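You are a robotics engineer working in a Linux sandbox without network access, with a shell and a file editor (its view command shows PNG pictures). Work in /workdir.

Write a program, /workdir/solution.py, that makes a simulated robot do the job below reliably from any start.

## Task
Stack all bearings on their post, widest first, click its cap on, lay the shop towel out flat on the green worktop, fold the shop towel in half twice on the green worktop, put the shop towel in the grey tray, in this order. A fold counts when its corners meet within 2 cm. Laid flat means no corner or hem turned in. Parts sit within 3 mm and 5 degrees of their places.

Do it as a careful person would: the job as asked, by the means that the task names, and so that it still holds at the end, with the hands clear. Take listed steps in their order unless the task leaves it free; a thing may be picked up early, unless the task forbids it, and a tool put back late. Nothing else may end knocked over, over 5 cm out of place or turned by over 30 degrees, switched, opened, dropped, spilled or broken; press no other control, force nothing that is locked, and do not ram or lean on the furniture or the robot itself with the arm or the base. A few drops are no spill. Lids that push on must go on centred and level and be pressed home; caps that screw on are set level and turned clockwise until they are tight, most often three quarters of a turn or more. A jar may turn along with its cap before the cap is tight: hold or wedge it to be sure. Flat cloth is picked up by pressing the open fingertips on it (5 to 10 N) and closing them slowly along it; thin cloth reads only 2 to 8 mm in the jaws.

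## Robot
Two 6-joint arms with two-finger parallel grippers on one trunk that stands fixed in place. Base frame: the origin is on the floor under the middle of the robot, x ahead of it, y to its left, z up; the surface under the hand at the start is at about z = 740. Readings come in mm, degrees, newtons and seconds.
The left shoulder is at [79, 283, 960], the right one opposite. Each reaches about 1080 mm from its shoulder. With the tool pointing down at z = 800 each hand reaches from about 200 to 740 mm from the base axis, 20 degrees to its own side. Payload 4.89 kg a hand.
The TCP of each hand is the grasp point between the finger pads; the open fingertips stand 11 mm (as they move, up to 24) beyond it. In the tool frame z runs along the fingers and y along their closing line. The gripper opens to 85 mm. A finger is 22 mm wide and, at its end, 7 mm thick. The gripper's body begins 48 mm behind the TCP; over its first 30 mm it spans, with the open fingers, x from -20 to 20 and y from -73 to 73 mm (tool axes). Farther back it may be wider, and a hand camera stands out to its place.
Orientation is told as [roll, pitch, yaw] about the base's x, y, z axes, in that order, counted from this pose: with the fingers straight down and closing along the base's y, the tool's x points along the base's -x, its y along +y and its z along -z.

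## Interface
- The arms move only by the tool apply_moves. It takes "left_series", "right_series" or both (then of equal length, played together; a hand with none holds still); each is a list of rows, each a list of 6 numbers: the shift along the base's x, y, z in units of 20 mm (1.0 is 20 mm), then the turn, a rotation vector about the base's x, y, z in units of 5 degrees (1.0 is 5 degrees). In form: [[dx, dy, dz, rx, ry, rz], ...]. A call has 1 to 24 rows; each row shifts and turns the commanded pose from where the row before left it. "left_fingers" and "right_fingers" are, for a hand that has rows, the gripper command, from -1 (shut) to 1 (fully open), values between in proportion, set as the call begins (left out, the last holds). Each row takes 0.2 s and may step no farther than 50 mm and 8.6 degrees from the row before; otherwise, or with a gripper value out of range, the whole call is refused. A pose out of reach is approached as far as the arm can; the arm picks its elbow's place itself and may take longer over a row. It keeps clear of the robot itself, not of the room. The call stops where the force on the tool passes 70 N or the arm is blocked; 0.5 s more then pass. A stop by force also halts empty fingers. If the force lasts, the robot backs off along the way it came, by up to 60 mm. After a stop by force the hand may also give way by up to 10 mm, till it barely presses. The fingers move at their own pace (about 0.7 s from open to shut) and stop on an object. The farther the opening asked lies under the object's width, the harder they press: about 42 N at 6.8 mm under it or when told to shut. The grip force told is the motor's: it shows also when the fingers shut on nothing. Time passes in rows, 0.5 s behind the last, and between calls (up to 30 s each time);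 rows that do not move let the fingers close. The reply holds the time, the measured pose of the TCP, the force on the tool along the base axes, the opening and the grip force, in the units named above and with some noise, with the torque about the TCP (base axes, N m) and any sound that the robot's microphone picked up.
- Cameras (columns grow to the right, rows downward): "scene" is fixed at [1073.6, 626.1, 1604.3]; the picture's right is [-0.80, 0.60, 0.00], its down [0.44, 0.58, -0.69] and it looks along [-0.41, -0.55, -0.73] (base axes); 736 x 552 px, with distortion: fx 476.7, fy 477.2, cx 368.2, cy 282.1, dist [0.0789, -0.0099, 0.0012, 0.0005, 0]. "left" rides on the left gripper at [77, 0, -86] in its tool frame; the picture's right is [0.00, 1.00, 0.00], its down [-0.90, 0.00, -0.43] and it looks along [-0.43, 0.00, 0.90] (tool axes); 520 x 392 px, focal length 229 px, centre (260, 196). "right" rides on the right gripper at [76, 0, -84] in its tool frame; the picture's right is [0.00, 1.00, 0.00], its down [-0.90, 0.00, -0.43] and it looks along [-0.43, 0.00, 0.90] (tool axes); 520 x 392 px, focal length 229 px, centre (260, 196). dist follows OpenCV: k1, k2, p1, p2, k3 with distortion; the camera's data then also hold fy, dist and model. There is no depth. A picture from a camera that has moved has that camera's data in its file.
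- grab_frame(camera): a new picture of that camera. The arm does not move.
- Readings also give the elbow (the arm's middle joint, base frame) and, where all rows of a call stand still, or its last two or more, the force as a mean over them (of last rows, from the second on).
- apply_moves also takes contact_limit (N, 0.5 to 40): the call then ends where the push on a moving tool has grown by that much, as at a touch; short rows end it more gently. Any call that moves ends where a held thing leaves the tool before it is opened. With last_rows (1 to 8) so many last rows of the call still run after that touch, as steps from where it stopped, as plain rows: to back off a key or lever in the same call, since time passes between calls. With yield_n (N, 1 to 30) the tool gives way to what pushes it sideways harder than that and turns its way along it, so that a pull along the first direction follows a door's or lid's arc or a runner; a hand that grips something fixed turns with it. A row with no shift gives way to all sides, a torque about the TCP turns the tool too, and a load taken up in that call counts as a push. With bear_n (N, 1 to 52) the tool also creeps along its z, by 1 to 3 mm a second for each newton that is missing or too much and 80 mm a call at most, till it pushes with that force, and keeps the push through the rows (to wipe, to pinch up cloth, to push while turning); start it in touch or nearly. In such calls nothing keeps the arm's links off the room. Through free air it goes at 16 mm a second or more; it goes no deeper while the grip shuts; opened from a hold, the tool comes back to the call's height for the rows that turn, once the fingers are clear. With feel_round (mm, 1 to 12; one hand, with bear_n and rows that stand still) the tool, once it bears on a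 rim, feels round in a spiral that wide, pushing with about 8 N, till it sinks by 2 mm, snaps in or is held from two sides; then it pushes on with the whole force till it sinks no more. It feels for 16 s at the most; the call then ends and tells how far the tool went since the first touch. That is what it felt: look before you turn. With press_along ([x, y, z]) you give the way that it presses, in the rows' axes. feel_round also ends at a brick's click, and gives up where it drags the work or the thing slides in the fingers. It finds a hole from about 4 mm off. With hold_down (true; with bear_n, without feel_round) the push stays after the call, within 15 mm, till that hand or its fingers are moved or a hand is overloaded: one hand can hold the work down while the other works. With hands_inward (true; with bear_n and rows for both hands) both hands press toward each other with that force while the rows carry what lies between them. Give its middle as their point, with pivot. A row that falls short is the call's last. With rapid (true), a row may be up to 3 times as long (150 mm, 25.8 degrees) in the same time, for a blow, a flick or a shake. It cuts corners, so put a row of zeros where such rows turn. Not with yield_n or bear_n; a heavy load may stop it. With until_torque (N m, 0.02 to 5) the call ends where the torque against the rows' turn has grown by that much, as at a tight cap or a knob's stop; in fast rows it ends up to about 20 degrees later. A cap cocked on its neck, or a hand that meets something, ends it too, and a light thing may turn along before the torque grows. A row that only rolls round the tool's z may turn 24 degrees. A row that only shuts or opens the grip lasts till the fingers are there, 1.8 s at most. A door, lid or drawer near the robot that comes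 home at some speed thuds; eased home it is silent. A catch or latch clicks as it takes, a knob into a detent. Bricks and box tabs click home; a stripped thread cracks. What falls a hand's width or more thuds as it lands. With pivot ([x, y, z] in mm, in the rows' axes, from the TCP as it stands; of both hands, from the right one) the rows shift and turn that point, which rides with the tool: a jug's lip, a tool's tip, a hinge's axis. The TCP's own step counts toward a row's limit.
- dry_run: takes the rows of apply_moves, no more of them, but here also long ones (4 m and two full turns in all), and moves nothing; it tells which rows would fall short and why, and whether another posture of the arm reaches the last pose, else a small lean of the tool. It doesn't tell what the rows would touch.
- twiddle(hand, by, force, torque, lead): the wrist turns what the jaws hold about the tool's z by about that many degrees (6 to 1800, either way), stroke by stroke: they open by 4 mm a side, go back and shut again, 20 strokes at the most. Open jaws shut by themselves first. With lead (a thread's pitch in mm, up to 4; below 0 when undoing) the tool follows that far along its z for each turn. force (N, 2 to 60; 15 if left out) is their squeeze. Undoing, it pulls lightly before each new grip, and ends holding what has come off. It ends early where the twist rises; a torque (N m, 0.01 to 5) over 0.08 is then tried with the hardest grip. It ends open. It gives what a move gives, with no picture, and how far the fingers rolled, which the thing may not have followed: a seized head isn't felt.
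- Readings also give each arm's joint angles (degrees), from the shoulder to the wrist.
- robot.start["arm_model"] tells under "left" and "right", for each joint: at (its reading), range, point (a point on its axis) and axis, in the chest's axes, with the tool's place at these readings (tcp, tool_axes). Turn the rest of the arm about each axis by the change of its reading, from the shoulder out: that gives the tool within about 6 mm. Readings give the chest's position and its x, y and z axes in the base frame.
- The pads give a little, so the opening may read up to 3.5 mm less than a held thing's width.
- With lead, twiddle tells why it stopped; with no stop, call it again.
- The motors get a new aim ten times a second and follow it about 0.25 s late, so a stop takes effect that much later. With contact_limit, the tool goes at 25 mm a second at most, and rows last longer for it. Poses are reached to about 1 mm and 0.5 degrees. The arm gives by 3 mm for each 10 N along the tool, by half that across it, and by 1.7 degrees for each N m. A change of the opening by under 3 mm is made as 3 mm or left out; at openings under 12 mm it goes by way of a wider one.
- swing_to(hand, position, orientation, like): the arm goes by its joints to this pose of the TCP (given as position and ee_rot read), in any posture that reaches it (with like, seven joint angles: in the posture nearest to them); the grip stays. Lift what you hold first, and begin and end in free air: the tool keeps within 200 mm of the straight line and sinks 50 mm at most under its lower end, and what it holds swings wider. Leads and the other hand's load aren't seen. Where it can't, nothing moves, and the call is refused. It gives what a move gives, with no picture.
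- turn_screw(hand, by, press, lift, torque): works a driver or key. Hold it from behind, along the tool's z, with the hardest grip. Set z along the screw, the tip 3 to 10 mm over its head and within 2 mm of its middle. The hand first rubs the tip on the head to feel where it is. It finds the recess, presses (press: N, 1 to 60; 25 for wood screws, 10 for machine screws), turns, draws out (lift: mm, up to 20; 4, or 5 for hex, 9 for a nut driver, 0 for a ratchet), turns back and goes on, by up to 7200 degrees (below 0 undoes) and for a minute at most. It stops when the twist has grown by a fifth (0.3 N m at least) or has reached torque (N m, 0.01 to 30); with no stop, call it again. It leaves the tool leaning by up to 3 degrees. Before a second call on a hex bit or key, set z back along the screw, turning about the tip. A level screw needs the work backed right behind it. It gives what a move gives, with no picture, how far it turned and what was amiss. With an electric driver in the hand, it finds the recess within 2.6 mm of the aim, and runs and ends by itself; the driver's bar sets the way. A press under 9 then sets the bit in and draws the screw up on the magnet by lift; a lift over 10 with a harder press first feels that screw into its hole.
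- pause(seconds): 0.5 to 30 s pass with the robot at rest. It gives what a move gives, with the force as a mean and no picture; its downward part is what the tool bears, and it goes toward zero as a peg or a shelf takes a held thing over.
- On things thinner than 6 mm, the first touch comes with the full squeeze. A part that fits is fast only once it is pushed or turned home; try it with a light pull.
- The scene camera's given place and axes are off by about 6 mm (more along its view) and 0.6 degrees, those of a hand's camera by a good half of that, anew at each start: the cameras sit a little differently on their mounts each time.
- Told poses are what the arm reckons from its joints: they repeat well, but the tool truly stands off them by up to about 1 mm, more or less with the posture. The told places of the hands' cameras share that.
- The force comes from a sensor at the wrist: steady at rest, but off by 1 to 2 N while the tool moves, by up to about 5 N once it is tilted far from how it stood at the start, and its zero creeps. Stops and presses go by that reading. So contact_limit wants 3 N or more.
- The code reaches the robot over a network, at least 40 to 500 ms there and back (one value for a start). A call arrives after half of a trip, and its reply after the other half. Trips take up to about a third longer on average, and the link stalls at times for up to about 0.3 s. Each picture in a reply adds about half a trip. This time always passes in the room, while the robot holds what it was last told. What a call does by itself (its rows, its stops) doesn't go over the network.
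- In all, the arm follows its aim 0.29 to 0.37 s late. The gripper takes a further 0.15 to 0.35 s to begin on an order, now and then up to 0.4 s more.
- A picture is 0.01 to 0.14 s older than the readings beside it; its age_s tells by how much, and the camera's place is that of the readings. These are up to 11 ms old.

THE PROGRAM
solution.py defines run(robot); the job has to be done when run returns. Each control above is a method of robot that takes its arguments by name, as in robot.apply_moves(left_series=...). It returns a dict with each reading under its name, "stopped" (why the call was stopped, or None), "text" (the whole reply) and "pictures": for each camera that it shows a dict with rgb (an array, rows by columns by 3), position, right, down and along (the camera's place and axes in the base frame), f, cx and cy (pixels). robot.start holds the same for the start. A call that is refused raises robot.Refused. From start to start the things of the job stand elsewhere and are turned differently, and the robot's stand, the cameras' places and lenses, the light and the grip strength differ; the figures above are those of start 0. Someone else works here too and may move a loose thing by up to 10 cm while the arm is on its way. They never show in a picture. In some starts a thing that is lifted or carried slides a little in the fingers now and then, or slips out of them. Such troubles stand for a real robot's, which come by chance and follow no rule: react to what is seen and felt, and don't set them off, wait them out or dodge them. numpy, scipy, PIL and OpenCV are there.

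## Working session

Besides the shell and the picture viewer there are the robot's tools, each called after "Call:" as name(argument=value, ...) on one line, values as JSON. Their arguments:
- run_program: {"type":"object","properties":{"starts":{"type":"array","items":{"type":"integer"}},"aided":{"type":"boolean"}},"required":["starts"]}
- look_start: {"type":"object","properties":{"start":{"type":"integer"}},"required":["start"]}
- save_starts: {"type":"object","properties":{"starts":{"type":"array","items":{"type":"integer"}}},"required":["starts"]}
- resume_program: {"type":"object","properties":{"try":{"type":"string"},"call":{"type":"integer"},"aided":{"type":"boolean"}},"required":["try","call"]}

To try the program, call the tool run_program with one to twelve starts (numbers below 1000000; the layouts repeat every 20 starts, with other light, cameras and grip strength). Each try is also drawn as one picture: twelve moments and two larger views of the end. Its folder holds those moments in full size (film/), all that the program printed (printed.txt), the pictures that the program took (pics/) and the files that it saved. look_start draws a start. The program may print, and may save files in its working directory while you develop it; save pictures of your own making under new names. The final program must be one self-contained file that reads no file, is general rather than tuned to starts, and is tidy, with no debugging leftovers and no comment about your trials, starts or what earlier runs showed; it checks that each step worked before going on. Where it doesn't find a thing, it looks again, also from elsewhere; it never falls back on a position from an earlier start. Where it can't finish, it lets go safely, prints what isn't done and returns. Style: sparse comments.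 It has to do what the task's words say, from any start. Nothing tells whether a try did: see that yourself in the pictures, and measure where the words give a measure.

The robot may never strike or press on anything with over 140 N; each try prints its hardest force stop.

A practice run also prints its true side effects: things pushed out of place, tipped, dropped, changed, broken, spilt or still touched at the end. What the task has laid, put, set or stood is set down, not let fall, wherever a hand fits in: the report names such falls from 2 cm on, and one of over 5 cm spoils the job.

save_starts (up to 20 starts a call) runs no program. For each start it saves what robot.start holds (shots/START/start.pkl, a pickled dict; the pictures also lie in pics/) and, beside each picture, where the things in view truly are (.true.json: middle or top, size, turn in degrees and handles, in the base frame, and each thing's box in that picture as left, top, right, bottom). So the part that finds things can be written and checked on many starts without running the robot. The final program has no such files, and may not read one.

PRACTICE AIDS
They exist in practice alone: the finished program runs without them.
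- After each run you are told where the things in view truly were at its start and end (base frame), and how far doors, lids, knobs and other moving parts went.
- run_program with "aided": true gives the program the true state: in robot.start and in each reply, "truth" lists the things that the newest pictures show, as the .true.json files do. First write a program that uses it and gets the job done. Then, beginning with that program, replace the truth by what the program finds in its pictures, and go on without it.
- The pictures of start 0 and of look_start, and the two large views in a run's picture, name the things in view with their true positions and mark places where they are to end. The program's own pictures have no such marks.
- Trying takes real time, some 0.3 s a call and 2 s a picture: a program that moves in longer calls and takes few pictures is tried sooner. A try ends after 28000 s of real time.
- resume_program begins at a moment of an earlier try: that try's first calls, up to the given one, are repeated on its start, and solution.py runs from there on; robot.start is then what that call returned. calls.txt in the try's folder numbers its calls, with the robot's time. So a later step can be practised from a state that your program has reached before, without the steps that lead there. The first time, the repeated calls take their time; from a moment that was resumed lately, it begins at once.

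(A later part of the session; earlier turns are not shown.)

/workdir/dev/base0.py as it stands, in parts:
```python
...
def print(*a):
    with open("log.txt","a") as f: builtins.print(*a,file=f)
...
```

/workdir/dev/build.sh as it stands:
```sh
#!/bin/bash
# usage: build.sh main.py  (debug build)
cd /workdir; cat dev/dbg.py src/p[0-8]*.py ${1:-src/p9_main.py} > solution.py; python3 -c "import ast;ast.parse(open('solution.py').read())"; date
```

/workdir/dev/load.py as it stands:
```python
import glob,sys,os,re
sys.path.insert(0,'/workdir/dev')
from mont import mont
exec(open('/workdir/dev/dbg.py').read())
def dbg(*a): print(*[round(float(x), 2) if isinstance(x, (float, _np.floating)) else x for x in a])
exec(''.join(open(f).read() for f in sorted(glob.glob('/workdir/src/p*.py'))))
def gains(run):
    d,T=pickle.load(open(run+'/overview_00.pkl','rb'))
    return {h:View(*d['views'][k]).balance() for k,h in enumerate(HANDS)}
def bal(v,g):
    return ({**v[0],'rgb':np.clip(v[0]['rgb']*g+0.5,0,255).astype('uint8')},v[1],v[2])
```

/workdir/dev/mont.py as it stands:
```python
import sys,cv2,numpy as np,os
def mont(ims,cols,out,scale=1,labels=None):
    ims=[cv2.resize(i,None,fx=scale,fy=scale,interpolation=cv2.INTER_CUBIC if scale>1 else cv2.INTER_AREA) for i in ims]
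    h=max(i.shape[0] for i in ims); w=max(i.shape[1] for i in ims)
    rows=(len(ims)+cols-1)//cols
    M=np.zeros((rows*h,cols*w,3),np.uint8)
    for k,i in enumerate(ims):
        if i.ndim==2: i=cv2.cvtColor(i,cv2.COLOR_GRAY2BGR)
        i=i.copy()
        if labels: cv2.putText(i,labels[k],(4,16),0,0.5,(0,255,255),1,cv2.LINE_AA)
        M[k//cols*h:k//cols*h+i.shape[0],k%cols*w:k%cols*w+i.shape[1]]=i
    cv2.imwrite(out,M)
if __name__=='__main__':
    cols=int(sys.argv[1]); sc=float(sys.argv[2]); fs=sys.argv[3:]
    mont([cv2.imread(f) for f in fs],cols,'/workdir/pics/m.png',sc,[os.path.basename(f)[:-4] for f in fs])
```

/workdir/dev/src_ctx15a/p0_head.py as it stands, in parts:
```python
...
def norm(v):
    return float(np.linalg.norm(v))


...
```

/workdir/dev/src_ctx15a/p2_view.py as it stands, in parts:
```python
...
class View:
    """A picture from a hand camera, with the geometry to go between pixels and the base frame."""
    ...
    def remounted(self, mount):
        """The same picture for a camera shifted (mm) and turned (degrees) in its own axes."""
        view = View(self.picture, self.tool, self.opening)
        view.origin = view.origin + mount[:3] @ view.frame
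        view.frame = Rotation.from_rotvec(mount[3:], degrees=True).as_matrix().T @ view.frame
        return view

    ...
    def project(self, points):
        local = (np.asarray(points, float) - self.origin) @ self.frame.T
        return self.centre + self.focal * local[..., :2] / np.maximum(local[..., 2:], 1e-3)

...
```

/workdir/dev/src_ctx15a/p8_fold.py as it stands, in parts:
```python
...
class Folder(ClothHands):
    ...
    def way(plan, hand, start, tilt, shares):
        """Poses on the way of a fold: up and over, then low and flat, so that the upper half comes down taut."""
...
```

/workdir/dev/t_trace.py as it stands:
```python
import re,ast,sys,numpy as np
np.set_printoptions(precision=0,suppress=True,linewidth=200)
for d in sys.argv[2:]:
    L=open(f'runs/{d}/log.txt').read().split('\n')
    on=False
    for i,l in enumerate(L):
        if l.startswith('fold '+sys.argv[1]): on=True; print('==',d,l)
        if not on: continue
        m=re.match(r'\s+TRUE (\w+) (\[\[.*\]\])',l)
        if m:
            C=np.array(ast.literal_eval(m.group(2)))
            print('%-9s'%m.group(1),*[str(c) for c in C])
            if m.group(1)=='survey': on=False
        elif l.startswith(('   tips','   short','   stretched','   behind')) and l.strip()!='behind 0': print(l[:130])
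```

```bash
cd /workdir; cat > dev/t_draw.py <<'EOF'
import sys,re,numpy as np, ast
np.set_printoptions(precision=0,suppress=True,linewidth=200)
for run in sys.argv[1:]:
    L=open(f'runs/{run}/log.txt').read().split('\n')
    ks=[i for i,l in enumerate(L) if l.startswith('draw ')]
    if not ks: continue
    k=ks[0]
    nums=re.findall(r'-?\d+\.?\d*',L[k]); way=np.array([float(nums[2]),float(nums[3])]); way/=np.linalg.norm(way)
    print('==',run,way.round(2).tolist())
    pre=[l for l in L[:k] if 'TRUE survey' in l][-1]
    rows=[pre]+[l for l in L[k:] if l.strip().startswith('TRUE')][:3]
    base=None
    for l in rows:
        C=np.array(ast.literal_eval(l[l.index('[['):l.index(']]')+2]),float)
        if base is None: base=np.argmin(C[:,2])
        R=C-C[base]
        out=np.c_[-R[:,:2]@way, R[:,:2]@np.array([-way[1],way[0]]), C[:,2]-740]
        print('%-8s'%l.split()[1], *out, 'max',round(max(np.linalg.norm(a-b) for a in C for b in C)))
EOF
python dev/t_draw.py 040_start{87,91,93,95,97,99,102,103,105} 036_start{75,76,77,78,79,80,81,82,83,84,85,86} 2>&1; ls runs/040_start95 | head -80 | tr '\n' ' '
```

```text
== 040_start87 [-0.6, -0.8]
survey   [ 1. 14.  2.] [0. 0. 1.] [ 4. 24.  9.] [ 9. 11.  2.] max 26
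pinched  [ 1. 14.  2.] [0. 0. 1.] [ 4. 26. 10.] [ 9. 12.  3.] max 27
drawn    [-5.  7.  7.] [0. 0. 5.] [-8. 24. 16.] [-3.  8.  9.] max 28
survey   [-5.  7.  7.] [0. 0. 5.] [-7. 24. 15.] [-2.  8.  9.] max 27
== 040_start91 [-0.6, -0.8]
survey   [-4.  1. 15.] [0. 0. 1.] [-5. -2.  3.] [-4.  8. 16.] max 17
pinched  [-5. -0. 14.] [0. 0. 1.] [-5. -3.  3.] [-4.  8. 16.] max 17
drawn    [-11.  -2.  19.] [ 0.  0. 19.] [-3. -1. 18.] [-10.  14.  23.] max 17
survey   [-11.  -2.  19.] [ 0.  0. 19.] [-3. -1. 17.] [-10.  14.  23.] max 17
== 040_start93 [-0.49, -0.87]
survey   [-0. -4.  8.] [0. 0. 7.] [-9. -0. 12.] [ 3. -1.  8.] max 13
pinched  [-0. -4.  8.] [0. 0. 7.] [-9. -0. 12.] [ 3. -1.  8.] max 13
drawn    [-1. -0. 26.] [ 0.  0. 25.] [-11. -14.  25.] [ 1.  4. 24.] max 22
survey   [-1. -0. 25.] [ 0.  0. 24.] [-12. -14.  25.] [ 0.  4. 24.] max 22
== 040_start95 [-0.32, -0.95]
survey   [2. 2. 3.] [0. 0. 1.] [-3. 13. 16.] [ 0. 14. 17.] max 21
pinched  [1. 1. 3.] [0. 0. 1.] [-3. 13. 16.] [-0. 13. 17.] max 20
drawn    [-6. -2.  7.] [0. 0. 5.] [-18.  11.  21.] [-15.   7.  24.] max 27
survey   [-6. -1.  7.] [0. 0. 5.] [-18.  11.  21.] [-15.   7.  23.] max 27
== 040_start97 [-0.32, -0.95]
survey   [ 1. -7.  2.] [ 5. -1. 17.] [-9. -3.  9.] [0. 0. 1.] max 17
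pinched  [ 0. -6.  1.] [ 4. -0. 17.] [-9. -4.  9.] [0. 0. 1.] max 18
drawn    [-3. -2.  9.] [-4.  4. 22.] [-13. -14.  16.] [0. 0. 8.] max 21
survey   [-3. -2.  9.] [-4.  4. 22.] [-13. -14.  16.] [0. 0. 8.] max 21
== 040_start99 [-0.6, -0.8]
survey   [-3. -6.  9.] [0. 0. 1.] [-4. 10.  3.] [10. -3.  5.] max 19
pinched  [-3. -5.  9.] [0. 0. 1.] [-3. 11.  3.] [10. -1.  5.] max 18
drawn    [-13.  -7.  14.] [0. 0. 5.] [-5. 15.  8.] [ 2.  2. 21.] max 24
survey   [-12.  -7.  14.] [0. 0. 5.] [-5. 15.  8.] [ 2.  3. 20.] max 24
== 040_start102 [-0.6, -0.8]
survey   [ 0. -8.  4.] [0. 0. 1.] [-11.  -6.   9.] [-3. 16. 10.] max 25
pinched  [-0. -7.  4.] [0. 0. 1.] [-11.  -6.   9.] [-4. 16. 10.] max 24
drawn    [-4. -8.  8.] [0. 0. 5.] [-18.  -5.  14.] [-14.   8.  16.] max 21
survey   [-3. -9.  8.] [0. 0. 5.] [-18.  -5.  14.] [-14.   8.  16.] max 22
== 040_start103 [0.2, -0.98]
survey   [0. 0. 1.] [-15.  -1.  20.] [-25.   3.   6.] [-18.  25.   3.] max 31
pinched  [0. 0. 1.] [-19.  -2.  20.] [-29.   2.   6.] [-18.  26.   3.] max 32
drawn    [0. 0. 5.] [-24.  -3.  24.] [-32.   2.  11.] [-19.  22.   7.] max 33
survey   [0. 0. 5.] [-24.  -3.  24.] [-32.   1.  11.] [-19.  22.   7.] max 32
== 040_start105 [0.1, -1.0]
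survey   [-2. -4.  6.] [0. 0. 1.] [-5. -6. 14.] [  0. -10.   6.] max 15
pinched  [-1. -4.  6.] [0. 0. 1.] [-6. -6. 14.] [  0. -10.   6.] max 16
drawn    [-4.  1. 12.] [0. 0. 5.] [-15.  -0.  21.] [-9. -2. 14.] max 22
survey   [-4.  1. 12.] [0. 0. 5.] [-15.  -0.  21.] [-8. -2. 14.] max 22
== 036_start76 [-0.49, -0.87]
survey   [ 1. -3.  7.] [0. 0. 1.] [-6.  4. 11.] [-1. -0. 14.] max 13
pinched  [-1. -3.  7.] [0. 0. 1.] [-10.   2.   9.] [-5. -2. 15.] max 15
drawn    [-2. -3. 12.] [0. 0. 5.] [-14.  -1.  13.] [-7. -9. 19.] max 18
survey   [-1. -3. 12.] [0. 0. 5.] [-14.  -0.  13.] [-8. -8. 19.] max 18
== 036_start77 [-0.32, -0.95]
survey   [0. 0. 1.] [  2. -32.   1.] [ -1. -40.   2.] [  5. -19.  11.] max 40
pinched  [0. 0. 1.] [  2. -32.   1.] [ -0. -39.   2.] [  4. -18.  11.] max 39
drawn    [0. 0. 6.] [  6. -42.  17.] [  3. -45.  18.] [  3. -14.  17.] max 47
survey   [0. 0. 6.] [  6. -42.  17.] [  3. -45.  17.] [  4. -14.  16.] max 47
== 036_start78 [-0.41, -0.91]
survey   [ 7. 13.  8.] [0. 0. 1.] [-2. -2.  4.] [ 8. 16.  7.] max 21
pinched  [ 7. 13.  8.] [0. 0. 1.] [-2. -2.  4.] [ 7. 16.  8.] max 21
drawn    [-0. 14. 13.] [ 0.  0. 12.] [-4. -1. 13.] [ 1. 24. 13.] max 25
survey   [-0. 14. 12.] [ 0.  0. 12.] [-3. -1. 12.] [ 1. 24. 13.] max 25
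== 036_start80 [-0.49, -0.87]
survey   [15. 13.  5.] [-2.  8. 15.] [0. 0. 1.] [-3. -5.  2.] max 26
pinched  [11. 16.  6.] [-9.  9. 15.] [0. 0. 1.] [-3. -6.  2.] max 26
drawn    [ 4. 24. 10.] [-11.  14.  19.] [0. 0. 5.] [-5. -2.  7.] max 28
survey   [ 5. 25. 10.] [-11.  14.  19.] [0. 0. 5.] [-5. -2.  7.] max 29
== 036_start81 [-0.6, -0.8]
survey   [0. 0. 1.] [-3. -9.  1.] [ 4. -7. 12.] [ 4. -3. 11.] max 14
pinched  [0. 0. 1.] [ -2. -10.   1.] [ 5. -7. 13.] [ 5. -4. 12.] max 15
drawn    [0. 0. 8.] [-1. -6.  7.] [-4. -3. 21.] [-3. -1. 21.] max 15
survey   [0. 0. 7.] [-1. -5.  7.] [-5. -3. 21.] [-4.  0. 20.] max 15
== 036_start83 [0.2, -0.98]
survey   [-23.  19.   7.] [  3. -12.   9.] [1. 2. 3.] [0. 0. 2.] max 40
pinched  [-23.  19.   7.] [  2. -12.   9.] [-0.  2.  3.] [0. 0. 2.] max 40
drawn    [-19.  15.  21.] [  2. -14.  32.] [-1. -1. 28.] [ 0.  0. 27.] max 38
survey   [-19.  15.  21.] [  2. -14.  32.] [-1. -1. 28.] [ 0.  0. 27.] max 38
== 036_start85 [0.1, -1.0]
survey   [7. 5. 3.] [0. 0. 1.] [-172.   84.    9.] [ 6. 14. 12.] max 196
pinched  [6. 5. 3.] [0. 0. 1.] [-172.   88.    8.] [ 6. 14. 12.] max 196
drawn    [-1.  1.  7.] [0. 0. 5.] [-146.   82.   13.] [-5.  3. 20.] max 167
survey   [-1.  1.  7.] [0. 0. 5.] [-145.   83.   13.] [-5.  3. 20.] max 167
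== 036_start86 [-0.71, -0.71]
survey   [0. 1. 3.] [0. 0. 1.] [-77.  52.  31.] [-3. -4. 14.] max 97
pinched  [-1.  1.  3.] [0. 0. 1.] [-78.  51.  30.] [-4. -4. 14.] max 97
drawn    [-1. -1.  7.] [0. 0. 5.] [-42.  14.  10.] [ -4. -10.  19.] max 46
survey   [-2. -1.  7.] [0. 0. 5.] [-43.  15.  10.] [ -4. -10.  19.] max 47
calls.txt cloth_00.jpg cloth_01.jpg cloth_02.jpg cloth_03.jpg cloth_04.jpg cloth_05.jpg cloth_06.jpg cloth_07.jpg cloth_08.jpg cloth_09.jpg cloth_10.jpg cloth_11.jpg cloth_12.jpg cloth_13.jpg cloth_14.jpg cloth_15.jpg cloth_16.jpg cloth_17.jpg cloth_18.jpg corners_00.pkl corners_01.pkl corners_02.pkl corners_03.pkl film film.png ironed_00.pkl ironed_01.pkl ironed_02.pkl ironed_03.pkl ironed_04.pkl landed_00.pkl landed_01.pkl landed_02.pkl landed_03.pkl landed_04.pkl landed_05.pkl landed_06.pkl landed_07.pkl lifted_00.pkl lifted_01.pkl log.txt over_00.pkl over_01.pkl overview_00.pkl overview_01.pkl pics pinched_00.pkl pinched_01.pkl printed.txt solution.py survey_00.pkl survey_01.pkl survey_02.pkl survey_03.pkl survey_04.pkl survey_05.pkl survey_06.pkl survey_07.pkl survey_08.pkl survey_09.pkl survey_10.pkl survey_11.pkl survey_12.pkl survey_13.pkl survey_14.pkl survey_15.pkl survey_16.pkl survey_17.pkl survey_18.pkl 
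```

```bash
cd /workdir; python dev/t_trace.py 2 040_start87 040_start99 2>&1 | head -60; cat dev/rx.sh dev/m62.py dev/t_show.py; ls dev/*.pkl dev/state* 2>/dev/null
```

```text
== 040_start87 fold 2 [(-44, 20), (46, 20)]
seen      [426  99 743] [414  90 741] [808  97 741] [811  97 749]
pinched   [427 100 743] [415  90 741] [785  63 763] [783  66 767]
   tips [781.3  65.4 751.1] [780.2 -65.  750.9] 3.0 3.0 [-0.4 -0.5 -0.9]
lifted    [427 100 743] [415  90 741] [722  62 812] [721  66 816]
   stretched 133.48 144.2 [-0.2 -2.7 -1.3] [1.3 3.1 0. ]
seen      [426 100 743] [415  90 741] [526  73 775] [527  74 779]
   short left [-1. -4.] held 54.27 end 29.0 short 22.0 tip [415.4 103.5] [469.2  73.2 762.4] 2.7
   short right [-6.   4.5] held 56.53 end 24.0 short 17.0 tip [413.8 -92.9] [471.  -66.4 762.8] 3.4
landing   [425 100 743] [414  90 741] [463  73 773] [464  75 778]
   short left [-1.  0.] held 34.09 end 9.0 short 2.0 tip [414.4 103.5] [448.1  78.  763.3] 2.7
   short right [ 2. -1.] held 36.01 end -1.0 short -8.0 tip [415.8 -93.9] [452.6 -62.7 762.5] 3.4
landing   [425 100 743] [414  90 741] [442  78 774] [442  80 779]
landed    [425 100 743] [414  90 741] [442  78 774] [442  80 779]
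released  [425  99 742] [414  90 741] [429  94 746] [421  99 753]
patted    [423 101 741] [412  92 741] [429 108 743] [420 101 741]
ironed    [423 102 741] [412  92 741] [428 110 749] [414 106 742]
survey    [423 102 741] [412  92 741] [428 110 749] [414 106 742]
== 040_start99 fold 2 [(-47, 20), (44, 20)]
seen      [ 825 -150  743] [ 435 -152  741] [ 433 -142  746] [ 820 -150  746]
pinched   [ 789 -119  760] [ 435 -152  741] [ 433 -142  746] [ 790 -119  767]
   tips [792.4  10.6 750. ] [ 787.3 -118.5  750.1] 3.7 3.7 [0.8 0.2 0. ]
lifted    [ 728 -120  810] [ 435 -152  741] [ 433 -142  746] [ 729 -119  817]
   stretched 132.23 153.97 [ 0.3 -1.8  0.8] [0.2 3.5 0.4]
seen      [ 540 -134  772] [ 434 -152  741] [ 431 -142  746] [ 538 -135  780]
   short left [-1.  -4.5] held 52.85 end 13.0 short 6.0 tip [429.1  48.3] [481.8  16.3 762.8] 2.1
   short right [11. -2.] held 40.52 end 17.0 short 10.0 tip [ 438.8 -155.8] [ 479.8 -133.   763.6] 3.7
landing   [ 476 -133  773] [ 434 -152  741] [ 430 -142  745] [ 474 -135  781]
   short left [ 0.5 -0.5] held 46.76 end 6.0 short -1.0 tip [429.6  48.8] [476.2  18.1 762.9] 2.1
   short right [-0.5  0. ] held 30.91 end 7.0 short 0.0 tip [ 438.3 -155.8] [ 469.7 -132.5  761.9] 3.7
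landing   [ 467 -132  772] [ 434 -152  741] [ 430 -142  745] [ 464 -135  779]
landed    [ 467 -132  772] [ 434 -152  741] [ 430 -142  745] [ 464 -135  779]
released  [ 446 -148  747] [ 434 -152  741] [ 430 -142  744] [ 437 -153  758]
patted    [ 442 -156  742] [ 433 -153  740] [ 429 -142  741] [ 425 -164  741]
ironed    [ 443 -156  748] [ 434 -153  741] [ 429 -142  743] [ 428 -161  746]
survey    [ 443 -156  748] [ 434 -153  741] [ 429 -142  743] [ 428 -161  746]
#!/bin/bash
# usage: rx.sh STATE MAIN 'python lines'
cd /workdir; (cat dev/state_$1.py $2; echo; echo "$3") > /tmp/main_x.py; dev/build.sh /tmp/main_x.py
def wrench(rig, hand):
    return np.r_[rig.force(hand), rig.state[hand + "_wrist_torque"]]

def lever(rig, hand, zero):
    w = wrench(rig, hand) - zero
    p = rig.pose(hand)
    t = 1000 * w[3:] - np.cross(tips(p, rig.opening(hand)) - p[:3], w[:3])
    return np.array([-t[1], t[0]]) / max(w[2], 1.0), w

def corner(tip, sx, sy):
    hems = np.array([(sx, 0), (0, sy)], float)
    return Item(tip=np.array(tip, float), hems=hems, inward=unit(hems.sum(0)), blunt=0)

def note(rig, hand, hold, zero, tag):
    d, w = lever(rig, hand, zero)
    p = rig.pose(hand)
    with np.printoptions(precision=2):
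        dbg('>>', tag, 'lever', d @ hold.inward, d @ perp(hold.inward), 'w', w, 'rot', p[3:], 'z', tips(p, rig.opening(hand))[2], 'o', rig.opening(hand))

def run(robot):
    dbg(time.time(), P); dbg_truth(robot.start)
    rig, bench = restore(robot)
    job = Folder(rig, bench)
    hand = 'left'
    c = corner(P.get('tip', (819.6, -14.6)), -1, -1)
    width = P['bite'] + 4
    hold = hold_at(c.tip, c.inward, P['bite'] / 2 - 2, width, 2)
    hold.step = P['step']
    p = [q for q in job.stances(hand, hold, 90) if abs(q[5] + 45) < 30][0]
    rig.move({hand: shifted(p, dz=20)}, {hand: width})
    rig.stay([hand], 2); zero = wrench(rig, hand)
    job.press_on({hand: hold}, {hand: p}, {hand: width})
    note(rig, hand, hold, zero, 'pressed')
    if P['force'] != 8:
        rig.stay([hand], 4, bear_n=P['force']); note(rig, hand, hold, zero, 'pressed')
    for k, opening in enumerate((*np.linspace(width, 13, int(width / 8))[1:], 0)):
        job.sweep({hand: hold}, {hand: p}, {hand: opening}, P['force'], step=P['steps'][k] if 'steps' in P else None)
        note(rig, hand, hold, zero, f'open {opening}')
        dbg_corners(rig, 'swept')
    rig.move({hand: shifted(rig.pose(hand), dz=14)}, {hand: 0}, step=8)
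    dbg_corners(rig, 'pinched')
    rig.move({hand: shifted(rig.pose(hand), -40, 0, 45)}, step=12)
    dbg_corners(rig, 'lifted'); dbg(tips(rig.pose(hand)), rig.opening(hand))
    dbg(time.time())
import sys, pickle, cv2, numpy as np
exec(open('dev/load.py').read())
rows = []
for f in sys.argv[2:]:
    o, T = pickle.load(open(f, 'rb'))
    row = []
    for h, (p, tool, op) in zip(HANDS, o['views']):
        v = View(p, tool, op).remounted(o['mount'][h])
        im = v.rgb.copy()
        for i, c in enumerate(T['shop towel']['own_corners']):
            q = v.project(np.array(c, float))
            if (abs(q) < 2000).all(): cv2.circle(im, tuple(int(x) for x in q), 4, (0, 255, 255) if i % 2 else (255, 0, 255), 1)
        row.append(im)
    rows.append(np.hstack(row))
n = int(sys.argv[1])
while len(rows) % n: rows.append(rows[0] * 0)
im = np.vstack([np.hstack(rows[i:i + n]) for i in range(0, len(rows), n)])
cv2.imwrite('pics/m.png', im[..., ::-1])
dev/mounts.pkl
dev/state_032_40.py
dev/state_036_86.py
```

```bash
cd /workdir; python dev/t_trace.py 1 040_start{87,91,93,95,97,99,102,103,105} 2>&1 | grep -vE "^(seen|lifted|landing|survey)" | cut -c1-150 | head -150
```

```text
== 040_start87 fold 1 [(132, 20), (42, 20)]
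pinched   [ 809 -223  762] [ 435 -234  750] [454 159 741] [815 115 781]
   tips [814.9 114.5 751.2] [ 801.1 -229.7  750.4] 1.5 1.5 [ 0.3  0.1 -1. ]
   stretched 347.51 359.5 [ 0.  -2.8 -0.6] [ 0.1  2.7 -0.2]
   short left [ 0.  -4.5] held 29.37 end 6.0 short 9.0 tip [455.4 160.9] [486.2 140.4 760.9] 1.5
   short right [-1.5  2. ] held 34.16 end 9.0 short 12.0 tip [ 432.8 -232. ] [ 467.6 -216.7  761.3] 1.5
   short left [-0.5  0.5] held 18.21 end -3.0 short 0.0 tip [454.9 160.4] [474.3 143.2 761.3] 1.5
   short right [ 1.  -0.5] held 20.95 end -4.0 short -1.0 tip [ 433.8 -232.5] [ 455.5 -213.6  761.2] 1.5
landed    [ 446 -209  772] [ 435 -234  750] [454 159 741] [467 151 789]
released  [ 427 -221  743] [ 434 -234  741] [454 159 741] [453 163 747]
patted    [ 424 -221  741] [ 432 -234  740] [453 160 740] [451 164 741]
ironed    [ 424 -222  743] [ 433 -234  741] [453 160 741] [453 163 748]
== 040_start91 fold 1 [(-47, 10), (45, 20)]
pinched   [ 425 -279  741] [438 111 761] [795  91 762] [ 789 -268  765]
   tips [798.6  86.9 749.3] [ 795.9 -260.5  751.1] 2.0 2.4 [ 0.1  0.7 -1.4]
   stretched 350.42 363.98 [-0.5 -2.9 -1.3] [-0.5  2.7 -0.2]
   short left [20.5 17. ] held 12.33 end -28.0 short -25.0 tip [450.2 102.7] [462.3  98.4 761.8] 2.0
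   short right [0.5 3. ] held 32.2 end 4.0 short 7.0 tip [ 420.8 -276.7] [ 453.4 -260.1  761.4] 2.4
   short left [-29.5 -11.5] held 12.13 end -32.0 short -29.0 tip [450.2 102.7] [461.7  91.6 761.2] 2.0
   short right [-0.5 -1. ] held 26.0 end 4.0 short 7.0 tip [ 420.3 -277.7] [ 446.5 -266.5  761.4] 2.4
   short left [-30.  -11.5] held 12.82 end -33.0 short -30.0 tip [450.2 102.7] [462.3  90.7 760.8] 2.0
   short right [-1. -2.] held 20.2 end -2.0 short 1.0 tip [ 419.2 -279.7] [ 439.7 -266.7  761.3] 2.4
landed    [ 418 -282  741] [423 110 741] [466  97 773] [ 443 -278  775]
released  [ 419 -282  741] [423 110 741] [426 106 743] [ 425 -283  745]
patted    [ 417 -285  740] [424 110 741] [426 105 743] [ 419 -287  741]
ironed    [ 417 -284  741] [424 110 741] [425 105 743] [ 421 -286  742]
== 040_start93 fold 1 [(-44, 20), (47, 20)]
pinched   [798 -44 750] [440 -35 754] [ 437 -422  741] [ 805 -390  755]
   tips [794.1 -40.3 750.1] [ 801.4 -392.3  751.1] 2.7 2.3 [ 0.1 -0.5 -0.8]
   stretched 355.11 367.61 [-0.3 -2.1  0.2] [ 1.   2.4 -0.3]
   short left [13. -5.] held 18.88 end -12.0 short -9.0 tip [438.  -20.9] [457.3 -40.  761. ] 1.6
   short right [ 6.  -6.5] held 25.64 end 1.0 short 4.0 tip [ 439.2 -425.9] [ 464.4 -403.5  762. ] 2.3
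   short left [-0.5  0. ] held 18.64 end -13.0 short -10.0 tip [437.5 -20.9] [456.6 -41.2 761.1] 1.6
   short right [ 0.  -0.5] held 20.9 end -3.0 short 0.0 tip [ 439.2 -426.4] [ 459.7 -404.6  761.5] 2.3
landed    [453 -45 761] [440 -35 754] [ 437 -422  741] [ 455 -402  766]
released  [433 -37 762] [438 -34 753] [ 436 -422  741] [ 441 -413  755]
patted    [423 -30 741] [427 -26 740] [ 438 -421  740] [ 433 -422  741]
ironed    [423 -31 749] [428 -27 748] [ 437 -421  741] [ 434 -419  751]
== 040_start95 fold 1 [(-46, 10), (46, 20)]
pinched   [ 818 -348  765] [ 442 -379  741] [441  16 749] [808  -9 774]
   tips [805.4  -6.5 753. ] [ 811.4 -353.9  750.2] 1.5 1.5 [-0.1  0.4  0.4]
   stretched 350.53 369.32 [ 0.1 -1.4  0.4] [ 0.4  2.4 -1.1]
   short left [-1.   0.5] held 33.09 end 11.0 short 14.0 tip [436.9  16.8] [469.9   1.8 760.9] 1.5
   short right [ 6. -3.] held 26.9 end 3.0 short 6.0 tip [ 444.  -381.1] [ 470.9 -363.1  762.3] 1.5
   short left [ 0.5 -0.5] held 17.94 end -1.0 short 2.0 tip [437.4  17.3] [455.3   0.1 761.2] 1.5
   short right [-0.5  0. ] held 20.95 end -2.0 short 1.0 tip [ 443.5 -381.1] [ 464.4 -363.7  761.4] 1.5
landed    [ 455 -361  775] [ 442 -379  741] [441  16 749] [451   1 781]
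released  [ 440 -377  742] [ 441 -379  741] [441  17 745] [436  12 743]
patted    [ 440 -380  741] [ 442 -380  740] [440  17 740] [434  13 741]
ironed    [ 440 -380  743] [ 442 -379  741] [440  17 741] [434  13 741]
== 040_start97 fold 1 [(-45, 10), (46, 20)]
pinched   [805  -2 763] [ 808 -353  771] [ 444 -377  753] [442  10 751]
   tips [807.8  -5.2 750.3] [ 806.7 -353.4  750. ] 1.7 2.1 [-0.4 -0.1  0.2]
   stretched 351.19 363.32 [ 0.4 -2.1  0.3] [0.6 1.3 0. ]
   short left [-6.5  7.5] held 38.04 end 10.0 short 13.0 tip [431.5   8.3] [469.3  -5.  760.9] 1.7
   short right [-7.  5.] held 40.0 end 13.0 short 16.0 tip [ 431.8 -378.6] [ 471.5 -363.2  761.6] 2.1
   short left [ 0.  -0.5] held 25.97 end -1.0 short 2.0 tip [431.5   8.8] [457.2  -6.8 761.9] 1.7
   short right [ 0.5 -1.5] held 23.66 end -2.0 short 1.0 tip [ 432.3 -380.1] [ 455.7 -364.3  761.2] 2.1
landed    [460  -1 773] [ 449 -368  780] [ 439 -376  754] [435   9 752]
released  [427   8 749] [ 432 -378  744] [ 434 -378  742] [434  11 749]
patted    [426   9 741] [ 432 -379  741] [ 434 -378  740] [432  13 740]
ironed    [426   9 747] [ 432 -379  744] [ 433 -378  742] [433  13 747]
== 040_start99 fold 1 [(133, 20), (43, 20)]
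pinched   [ 801 -331  744] [ 432 -331  741] [445  67 744] [815  32 770]
   tips [811.7  33.5 750.2] [ 797.1 -316.   751.4] 1.6 2.1 [-0.4 -0.1 -0.8]
   short left [-1.5 -2.5] held 33.03 end 13.0 short 16.0 tip [441.2  67.5] [473.8  43.5 760.9] 1.6
   short right [ 3.5 -3.5] held 29.1 end 13.0 short 16.0 tip [ 435.3 -333.3] [ 464.9 -309.8  762.1] 0.0
landed    [ 498 -333  743] [ 432 -331  741] [441  66 742] [468  46 779]
released  [ 498 -333  743] [ 432 -331  741] [439  66 742] [459  55 748]
== 040_start99 fold 1 [(-46, 20), (47, 20)]
pinched   [ 439 -349  742] [443  42 741] [809  20 750] [ 811 -327  770]
   tips [807.9  20.1 750.3] [ 809.5 -327.5  750.7] 2.1 1.6 [ 0.1  0.6 -0.2]
   stretched 350.64 366.97 [-0.2 -1.1  0.8] [-0.2  2.5  0.1]
   short left [-2.5 -6. ] held 34.17 end 7.0 short 10.0 tip [436.3  46.1] [470.7  27.2 761.3] 1.6
   short right [ 6.5 -2.5] held 26.06 end 2.0 short 5.0 tip [ 442.5 -351.5] [ 468.7 -336.4  761.9] 1.6
   short left [-0.5  0. ] held 24.79 end -2.0 short 1.0 tip [435.8  46.1] [460.8  28.5 761.4] 1.6
   short right [0. 0.] held 20.77 end -5.0 short -2.0 tip [ 442.5 -351.5] [ 463.5 -334.   761. ] 1.6
landed    [ 440 -349  742] [437  43 741] [459  26 761] [ 458 -337  779]
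released  [ 440 -349  743] [437  43 741] [445  38 755] [ 440 -344  747]
patted    [ 439 -349  740] [432  42 740] [443  45 740] [ 437 -345  741]
ironed    [ 439 -349  743] [432  42 741] [443  45 746] [ 438 -344  747]
== 040_start102 fold 1 [(-46, 20), (46, 20)]
pinched   [ 808 -261  750] [ 439 -288  741] [438 101 762] [806  85 762]
   tips [803.5  85.2 751.1] [ 811.  -258.4  750.9] 2.7 2.3 [-0.1 -0.1  0.4]
   stretched 346.69 353.48 [-0.3 -3.5  0.3] [-1.2  2.1 -0.4]
   short left [-12.5  15. ] held 44.72 end 16.0 short 19.0 tip [423.8  93.8] [468.4  84.  761.5] 2.7
   short right [1.  2.5] held 31.09 end -2.0 short 1.0 tip [ 439.4 -286.4] [ 470.1 -264.   761.2] 1.7
   short left [ 3. -2.] held 22.7 end -5.0 short -2.0 tip [426.8  95.7] [449.3  77.3 761.6] 2.7
   short right [0. 0.] held 29.83 end -3.0 short 0.0 tip [ 439.4 -286.4] [ 468.9 -269.8  761.1] 1.7
landed    [ 471 -271  761] [ 437 -288  741] [437 100 757] [445  78 772]
released  [ 445 -285  745] [ 437 -288  741] [437 102 754] [430  82 754]
patted    [ 444 -293  741] [ 436 -287  740] [438 108 741] [417  94 741]
ironed    [ 444 -293  743] [ 437 -287  741] [438 107 745] [418  91 746]
== 040_start103 fold 1 [(134, 10), (45, 20)]
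pinched   [815 -75 764] [ 805 -406  769] [ 432 -424  742] [445 -39 759]
   tips [807.3 -67.4 750.8] [ 798.7 -411.8  751.3] 2.0 2.0 [ 1.4 -0.4 -0.3]
   stretched 347.44 356.14 [ 1.6 -3.6 -0.1] [0.1 4.3 1.2]
   short left [-11.5  -4.5] held 44.94 end 39.0 short 42.0 tip [425.1 -25.9] [468.5 -53.9 761.2] 2.0
   short right [-1.5 -1.5] held 33.42 end -2.0 short 1.0 tip [ 429.8 -427.2] [ 464.5 -406.1  761.4] 2.0
   short left [-9.  -0.5] held 15.13 end 8.0 short 11.0 tip [416.1 -24.8] [429.7 -51.5 760.8] 2.0
   short right [1.5 0. ] held 29.78 end -11.0 short -8.0 tip [ 431.3 -427.3] [ 462.4 -404.3  761.2] 2.0
   short left [-2.  0.] held 8.29 end 4.0 short 7.0 tip [414.1 -24.7] [420.9 -51.  761.2] 2.0
   short right [0. 1.] held 28.84 end -12.0 short -9.0 tip [ 431.3 -426.3] [ 461.5 -402.8  761.7] 2.0
   short left [-6.   0.5] held 11.15 end -35.0 short -32.0 tip [408.1 -24.9] [417.8 -50.5 761.5] 2.0
   short right [0.5 0. ] held 28.04 end -13.0 short -10.0 tip [ 431.8 -426.3] [ 461.2 -402.9  761.5] 2.0
landed    [409 -54 776] [ 451 -400  778] [ 436 -424  742] [408 -37 759]
released  [390 -45 741] [ 425 -413  741] [ 436 -424  742] [406 -35 754]
patted    [390 -45 741] [ 423 -416  740] [ 436 -424  740] [405 -35 754]
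ironed    [390 -45 741] [ 424 -416  741] [ 437 -424  742] [405 -35 754]
== 040_start105 fold 1 [(-48, 10), (45, 20)]
pinched   [ 800 -263  753] [ 432 -284  741] [443 113 744] [806  83 770]
   tips [805.9  82.6 751.3] [ 799.1 -263.4  750.8] 1.9 1.6 [0.5 0.4 0. ]
   short left [-8.5 12. ] held 41.07 end 24.0 short 27.0 tip [432.  112.9] [471.2  93.2 761.3] 1.9
   short right [11. -3.] held 20.71 end -5.0 short -2.0 tip [ 436.8 -282.3] [ 458.  -252.7  760.9] 0.0
landed    [ 549 -266  743] [ 435 -284  741] [435 112 741] [468  96 780]
released  [ 549 -266  743] [ 435 -284  741] [436 112 741] [456 106 752]
== 040_start105 fold 1 [(-44, 20), (45, 20)]
pinched   [798  65 750] [432  83 741] [ 436 -310  741] [ 806 -281  757]
   tips [797.1  64.9 751.3] [ 802.2 -282.9  750.3] 2.4 2.4 [ 0.4 -0.3  0.3]
   stretched 350.93 363.11 [ 0.6 -2.8  1.4] [1.2 3.  0.5]
   short left [-2.  1.] held 33.79 end 3.0 short 6.0 tip [428.7  83. ] [463.2  67.4 761.6] 2.4
   short right [4.5 0. ] held 28.39 end 4.0 short 7.0 tip [ 436.6 -310.3] [ 464.3 -291.2  761.4] 2.4
   short left [0. 0.] held 25.98 end -4.0 short -1.0 tip [428.7  83. ] [455.5  66.3 761.1] 2.4
   short right [0.  0.5] held 20.96 end -1.0 short 2.0 tip [ 436.6 -309.8] [ 456.9 -292.2  761.3] 2.4
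landed    [452  63 760] [431  82 741] [ 435 -311  741] [ 452 -290  768]
released  [434  69 763] [431  83 741] [ 433 -310  741] [ 435 -298  755]
patted    [426  80 741] [430  84 740] [ 432 -310  740] [ 425 -307  741]
ironed    [425  80 746] [430  84 741] [ 432 -310  741] [ 428 -305  750]
```

```bash
cd /workdir; for s in 91 102 103 93 97; do echo == $s; awk '/^FLAT/{exit} /^(iron|survey|slide|spread|   flat)|TRUE/{print substr($0,1,150)}' runs/040_start$s/log.txt | tail -14; done
```

```text
== 91
iron (array([440.1, 129.2]), 22)
   TRUE survey [[834, 105, 743], [464, 93, 782], [425, -271, 741], [821, -280, 741]] 0.98 782.0
survey 5 247.2 0.98 0.97 [399. 396. 393. 397.] [ 1.9 21.4  5.6  3. ] [629.2 -78.6] -2.27 -1.29
   flat? False True 46.0
spread [(array([ 439., -256.]), 0, 0.94), (array([ 806., -266.]), 1, 0.91)] [   3. -180.] True
   TRUE survey [[425, -279, 741], [437, 111, 760], [823, 100, 748], [807, -276, 751]] 0.99 764.0
survey 6 297.3 0.98 0.96 [402. 396. 394. 399.] [5.4 4.7 5.8 8.1] [624.9 -81.9] -1.3 1.48
iron (array([827.2, 108.5]), 6) (array([ 819., -285.]), 8)
   TRUE patted [[425, -279, 741], [437, 111, 760], [824, 102, 740], [818, -286, 740]] 0.99 764.0
   TRUE ironed [[425, -279, 741], [437, 111, 760], [823, 101, 747], [815, -283, 750]] 0.99 764.0
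iron (array([431. , 121.7]), 5)
   TRUE survey [[425, -279, 741], [437, 111, 760], [823, 101, 747], [815, -283, 750]] 0.99 764.0
survey 7 335.2 0.98 0.97 [401. 397. 393. 400.] [5.6 5.  6.1 1.9] [623.7 -81.7] -1.06 2.48
   flat? True True 44.0
== 102
survey 0 17.0 0.25 0.8 [173. 181. 238. 208.] [ 4.7 14.3  0.  44.5] [ 597.3 -122.2] -18.43 88.15
spread [(array([721., -59.]), 1, 0.77), (array([ 646., -217.]), None, 0.07)] [25. 25.] False
   TRUE survey [[434, 21, 741], [448, -210, 742], [757, -247, 746], [817, 51, 741]] 0.73 788.0
survey 1 57.8 0.73 0.92 [309. 401. 326. 391.] [12.8  3.7 12.3 37.2] [ 644.  -115.5] 5.03 25.25
spread [(array([812.,  32.]), 1, 0.6), (array([449.,   8.]), 0, 1.0)] [195.  -6.] True
   TRUE survey [[824, -283, 741], [439, -288, 741], [438, 101, 763], [820, 97, 750]] 1.0 763.0
survey 2 106.5 0.98 0.97 [398. 399. 396. 398.] [ 2.2  0.  11.8  9.4] [634.2 -90.2] -0.17 14.23
iron (array([835.6, 109.9]), 12) (array([ 836. , -286.5]), 9)
   TRUE patted [[830, -283, 740], [439, -288, 741], [438, 101, 762], [830, 107, 740]] 1.0 762.0
   TRUE ironed [[830, -284, 741], [439, -288, 741], [438, 101, 762], [826, 104, 750]] 1.0 762.0
iron
   TRUE survey [[830, -284, 741], [439, -288, 741], [438, 101, 762], [826, 104, 750]] 1.0 762.0
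survey 3 135.7 0.98 0.98 [398. 398. 396. 398.] [2.2 2.1 4.7 5.9] [634.3 -88.6] 0.18 14.24
   flat? True True 46.0
== 103
iron
   TRUE survey [[838, -50, 745], [448, -57, 741], [468, -443, 741], [841, -432, 741]] 0.97 759.0
survey 5 192.3 0.96 0.96 [386. 389. 389. 375.] [0.  0.9 3.1 0. ] [ 648.5 -249.8] 1.85 0.04
   flat? False True 39.0
spread [(array([821., -65.]), 0, 0.91), (array([461., -73.]), 1, 0.97)] [179.  -2.] True
   TRUE survey [[820, -54, 765], [812, -416, 753], [431, -424, 742], [445, -39, 759]] 0.98 765.0
survey 6 237.9 0.97 0.97 [394. 395. 393. 395.] [ 0.   6.4  4.1 12.9] [ 629.7 -233.7] -0.42 4.82
iron (array([830.2, -43.2]), 4) (array([ 825.8, -436.1]), 13)
   TRUE patted [[831, -41, 740], [828, -431, 740], [431, -424, 742], [445, -39, 759]] 0.98 759.0
   TRUE ironed [[831, -43, 746], [822, -424, 755], [431, -424, 742], [445, -39, 759]] 0.98 759.0
iron
   TRUE survey [[831, -43, 746], [822, -424, 755], [431, -424, 742], [445, -39, 759]] 0.98 759.0
survey 7 265.0 0.98 0.97 [395. 396. 393. 396.] [0.9 6.8 1.  6.2] [ 629.5 -233.8] -0.76 3.83
   flat? True True 46.0
== 93
   TRUE survey [[824, -61, 750], [812, -321, 741], [455, -438, 741], [439, -63, 751]] 0.87 765.0
survey 2 108.6 0.86 0.91 [368. 397. 325. 384.] [7.  7.7 6.1 0. ] [ 629. -243.] 0.63 65.25
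spread [(array([811., -70.]), 0, 1.0), (array([446., -71.]), 1, 0.81)] [186.   1.] True
   TRUE survey [[818, -25, 755], [440, -35, 754], [443, -421, 741], [816, -398, 753]] 0.99 756.0
survey 3 155.5 0.97 0.97 [392. 393. 396. 393.] [ 5.4  8.4  0.7 17.2] [ 624.5 -218.9] 1.44 44.9
iron (array([816.5, -16.1]), 1) (array([ 828. , -412.2]), 17)
   TRUE patted [[821, -21, 740], [440, -35, 754], [443, -421, 741], [824, -406, 741]] 0.99 754.0
   TRUE ironed [[822, -21, 741], [440, -35, 754], [443, -421, 741], [825, -407, 744]] 0.99 754.0
iron (array([ 434.7, -418.1]), 5)
   TRUE patted [[822, -21, 741], [440, -35, 754], [435, -422, 740], [824, -407, 744]] 1.0 754.0
   TRUE ironed [[822, -21, 741], [440, -35, 754], [436, -422, 741], [824, -407, 744]] 1.0 754.0
   TRUE survey [[822, -21, 741], [440, -35, 754], [436, -422, 741], [824, -407, 744]] 1.0 754.0
survey 4 216.7 0.98 0.98 [393. 392. 395. 395.] [1.9 7.2 3.1 7.1] [ 624.3 -219.8] 1.13 45.21
   flat? True True 45.0
== 97
   TRUE ironed [[808, -3, 741], [417, -16, 741], [434, -380, 743], [816, -388, 741]] 0.96 757.0
   TRUE survey [[808, -3, 741], [417, -16, 741], [434, -380, 743], [816, -388, 741]] 0.96 757.0
survey 4 171.1 0.95 0.97 [386. 393. 396. 392.] [6.8 1.3 5.9 8.9] [ 622.  -201.3] 1.65 -5.44
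   flat? False False 33.0
spread [(array([795., -16.]), 0, 0.83), (array([434., -32.]), 1, 0.96)] [178.  -4.] True
   TRUE survey [[828, 12, 750], [809, -353, 759], [444, -377, 753], [440, 9, 751]] 0.99 759.0
survey 5 217.2 0.98 0.99 [400. 396. 396. 395.] [ 7.4  5.7  3.8 21.8] [ 636.6 -182.3] 0.35 1.2
iron (array([834. ,  18.9]), 4) (array([ 834. , -377.5]), 22)
   TRUE patted [[832, 15, 740], [832, -373, 740], [444, -377, 753], [440, 9, 751]] 0.99 753.0
   TRUE ironed [[832, 14, 746], [829, -371, 754], [444, -377, 753], [440, 9, 751]] 0.99 754.0
iron
   TRUE survey [[832, 14, 746], [829, -371, 754], [444, -377, 753], [440, 9, 751]] 0.99 754.0
survey 6 246.7 0.98 0.99 [399. 395. 395. 395.] [7.1 5.4 1.9 0. ] [ 637.  -182.7] 0.0 1.17
   flat? True True 46.0
```

```bash
cd /workdir; cat > /tmp/show_landed.py <<'EOF'
import sys, pickle, cv2, numpy as np
exec(open('dev/load.py').read())
ims=[]
for f in sys.argv[1:]:
    o,T=pickle.load(open(f,'rb'))
    p,tool,op=o['views'][0]; h=o['hand']
    v=View(p,tool,op).remounted(o['mount'][h]); im=v.rgb.copy()
    for i,c in enumerate(T['shop towel']['own_corners']):
        q=v.project(np.array(c,float))
        if (abs(q)<2000).all(): cv2.circle(im,tuple(int(x) for x in q),4,(0,255,255),1)
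    t=o['target']
    for k in (0,1):
        a,b=v.project(np.r_[t.tip,o['z']]),v.project(np.r_[t.tip+100*t.hems[k],o['z']])
        cv2.line(im,tuple(int(x) for x in a),tuple(int(x) for x in b),(255,255,0) if k else (0,0,255),1)
    ims.append(im)
while len(ims)%3: ims.append(ims[0]*0)
cv2.imwrite('pics/m.png',np.vstack([np.hstack(ims[i:i+3]) for i in range(0,len(ims),3)])[...,::-1])
EOF
python /tmp/show_landed.py runs/040_start102/landed_0{0,1}.pkl runs/040_start103/landed_00.pkl runs/040_start95/landed_0{0,1,4}.pkl runs/040_start91/landed_00.pkl runs/040_start87/landed_0{0,4}.pkl
```

```text
(no output)
```

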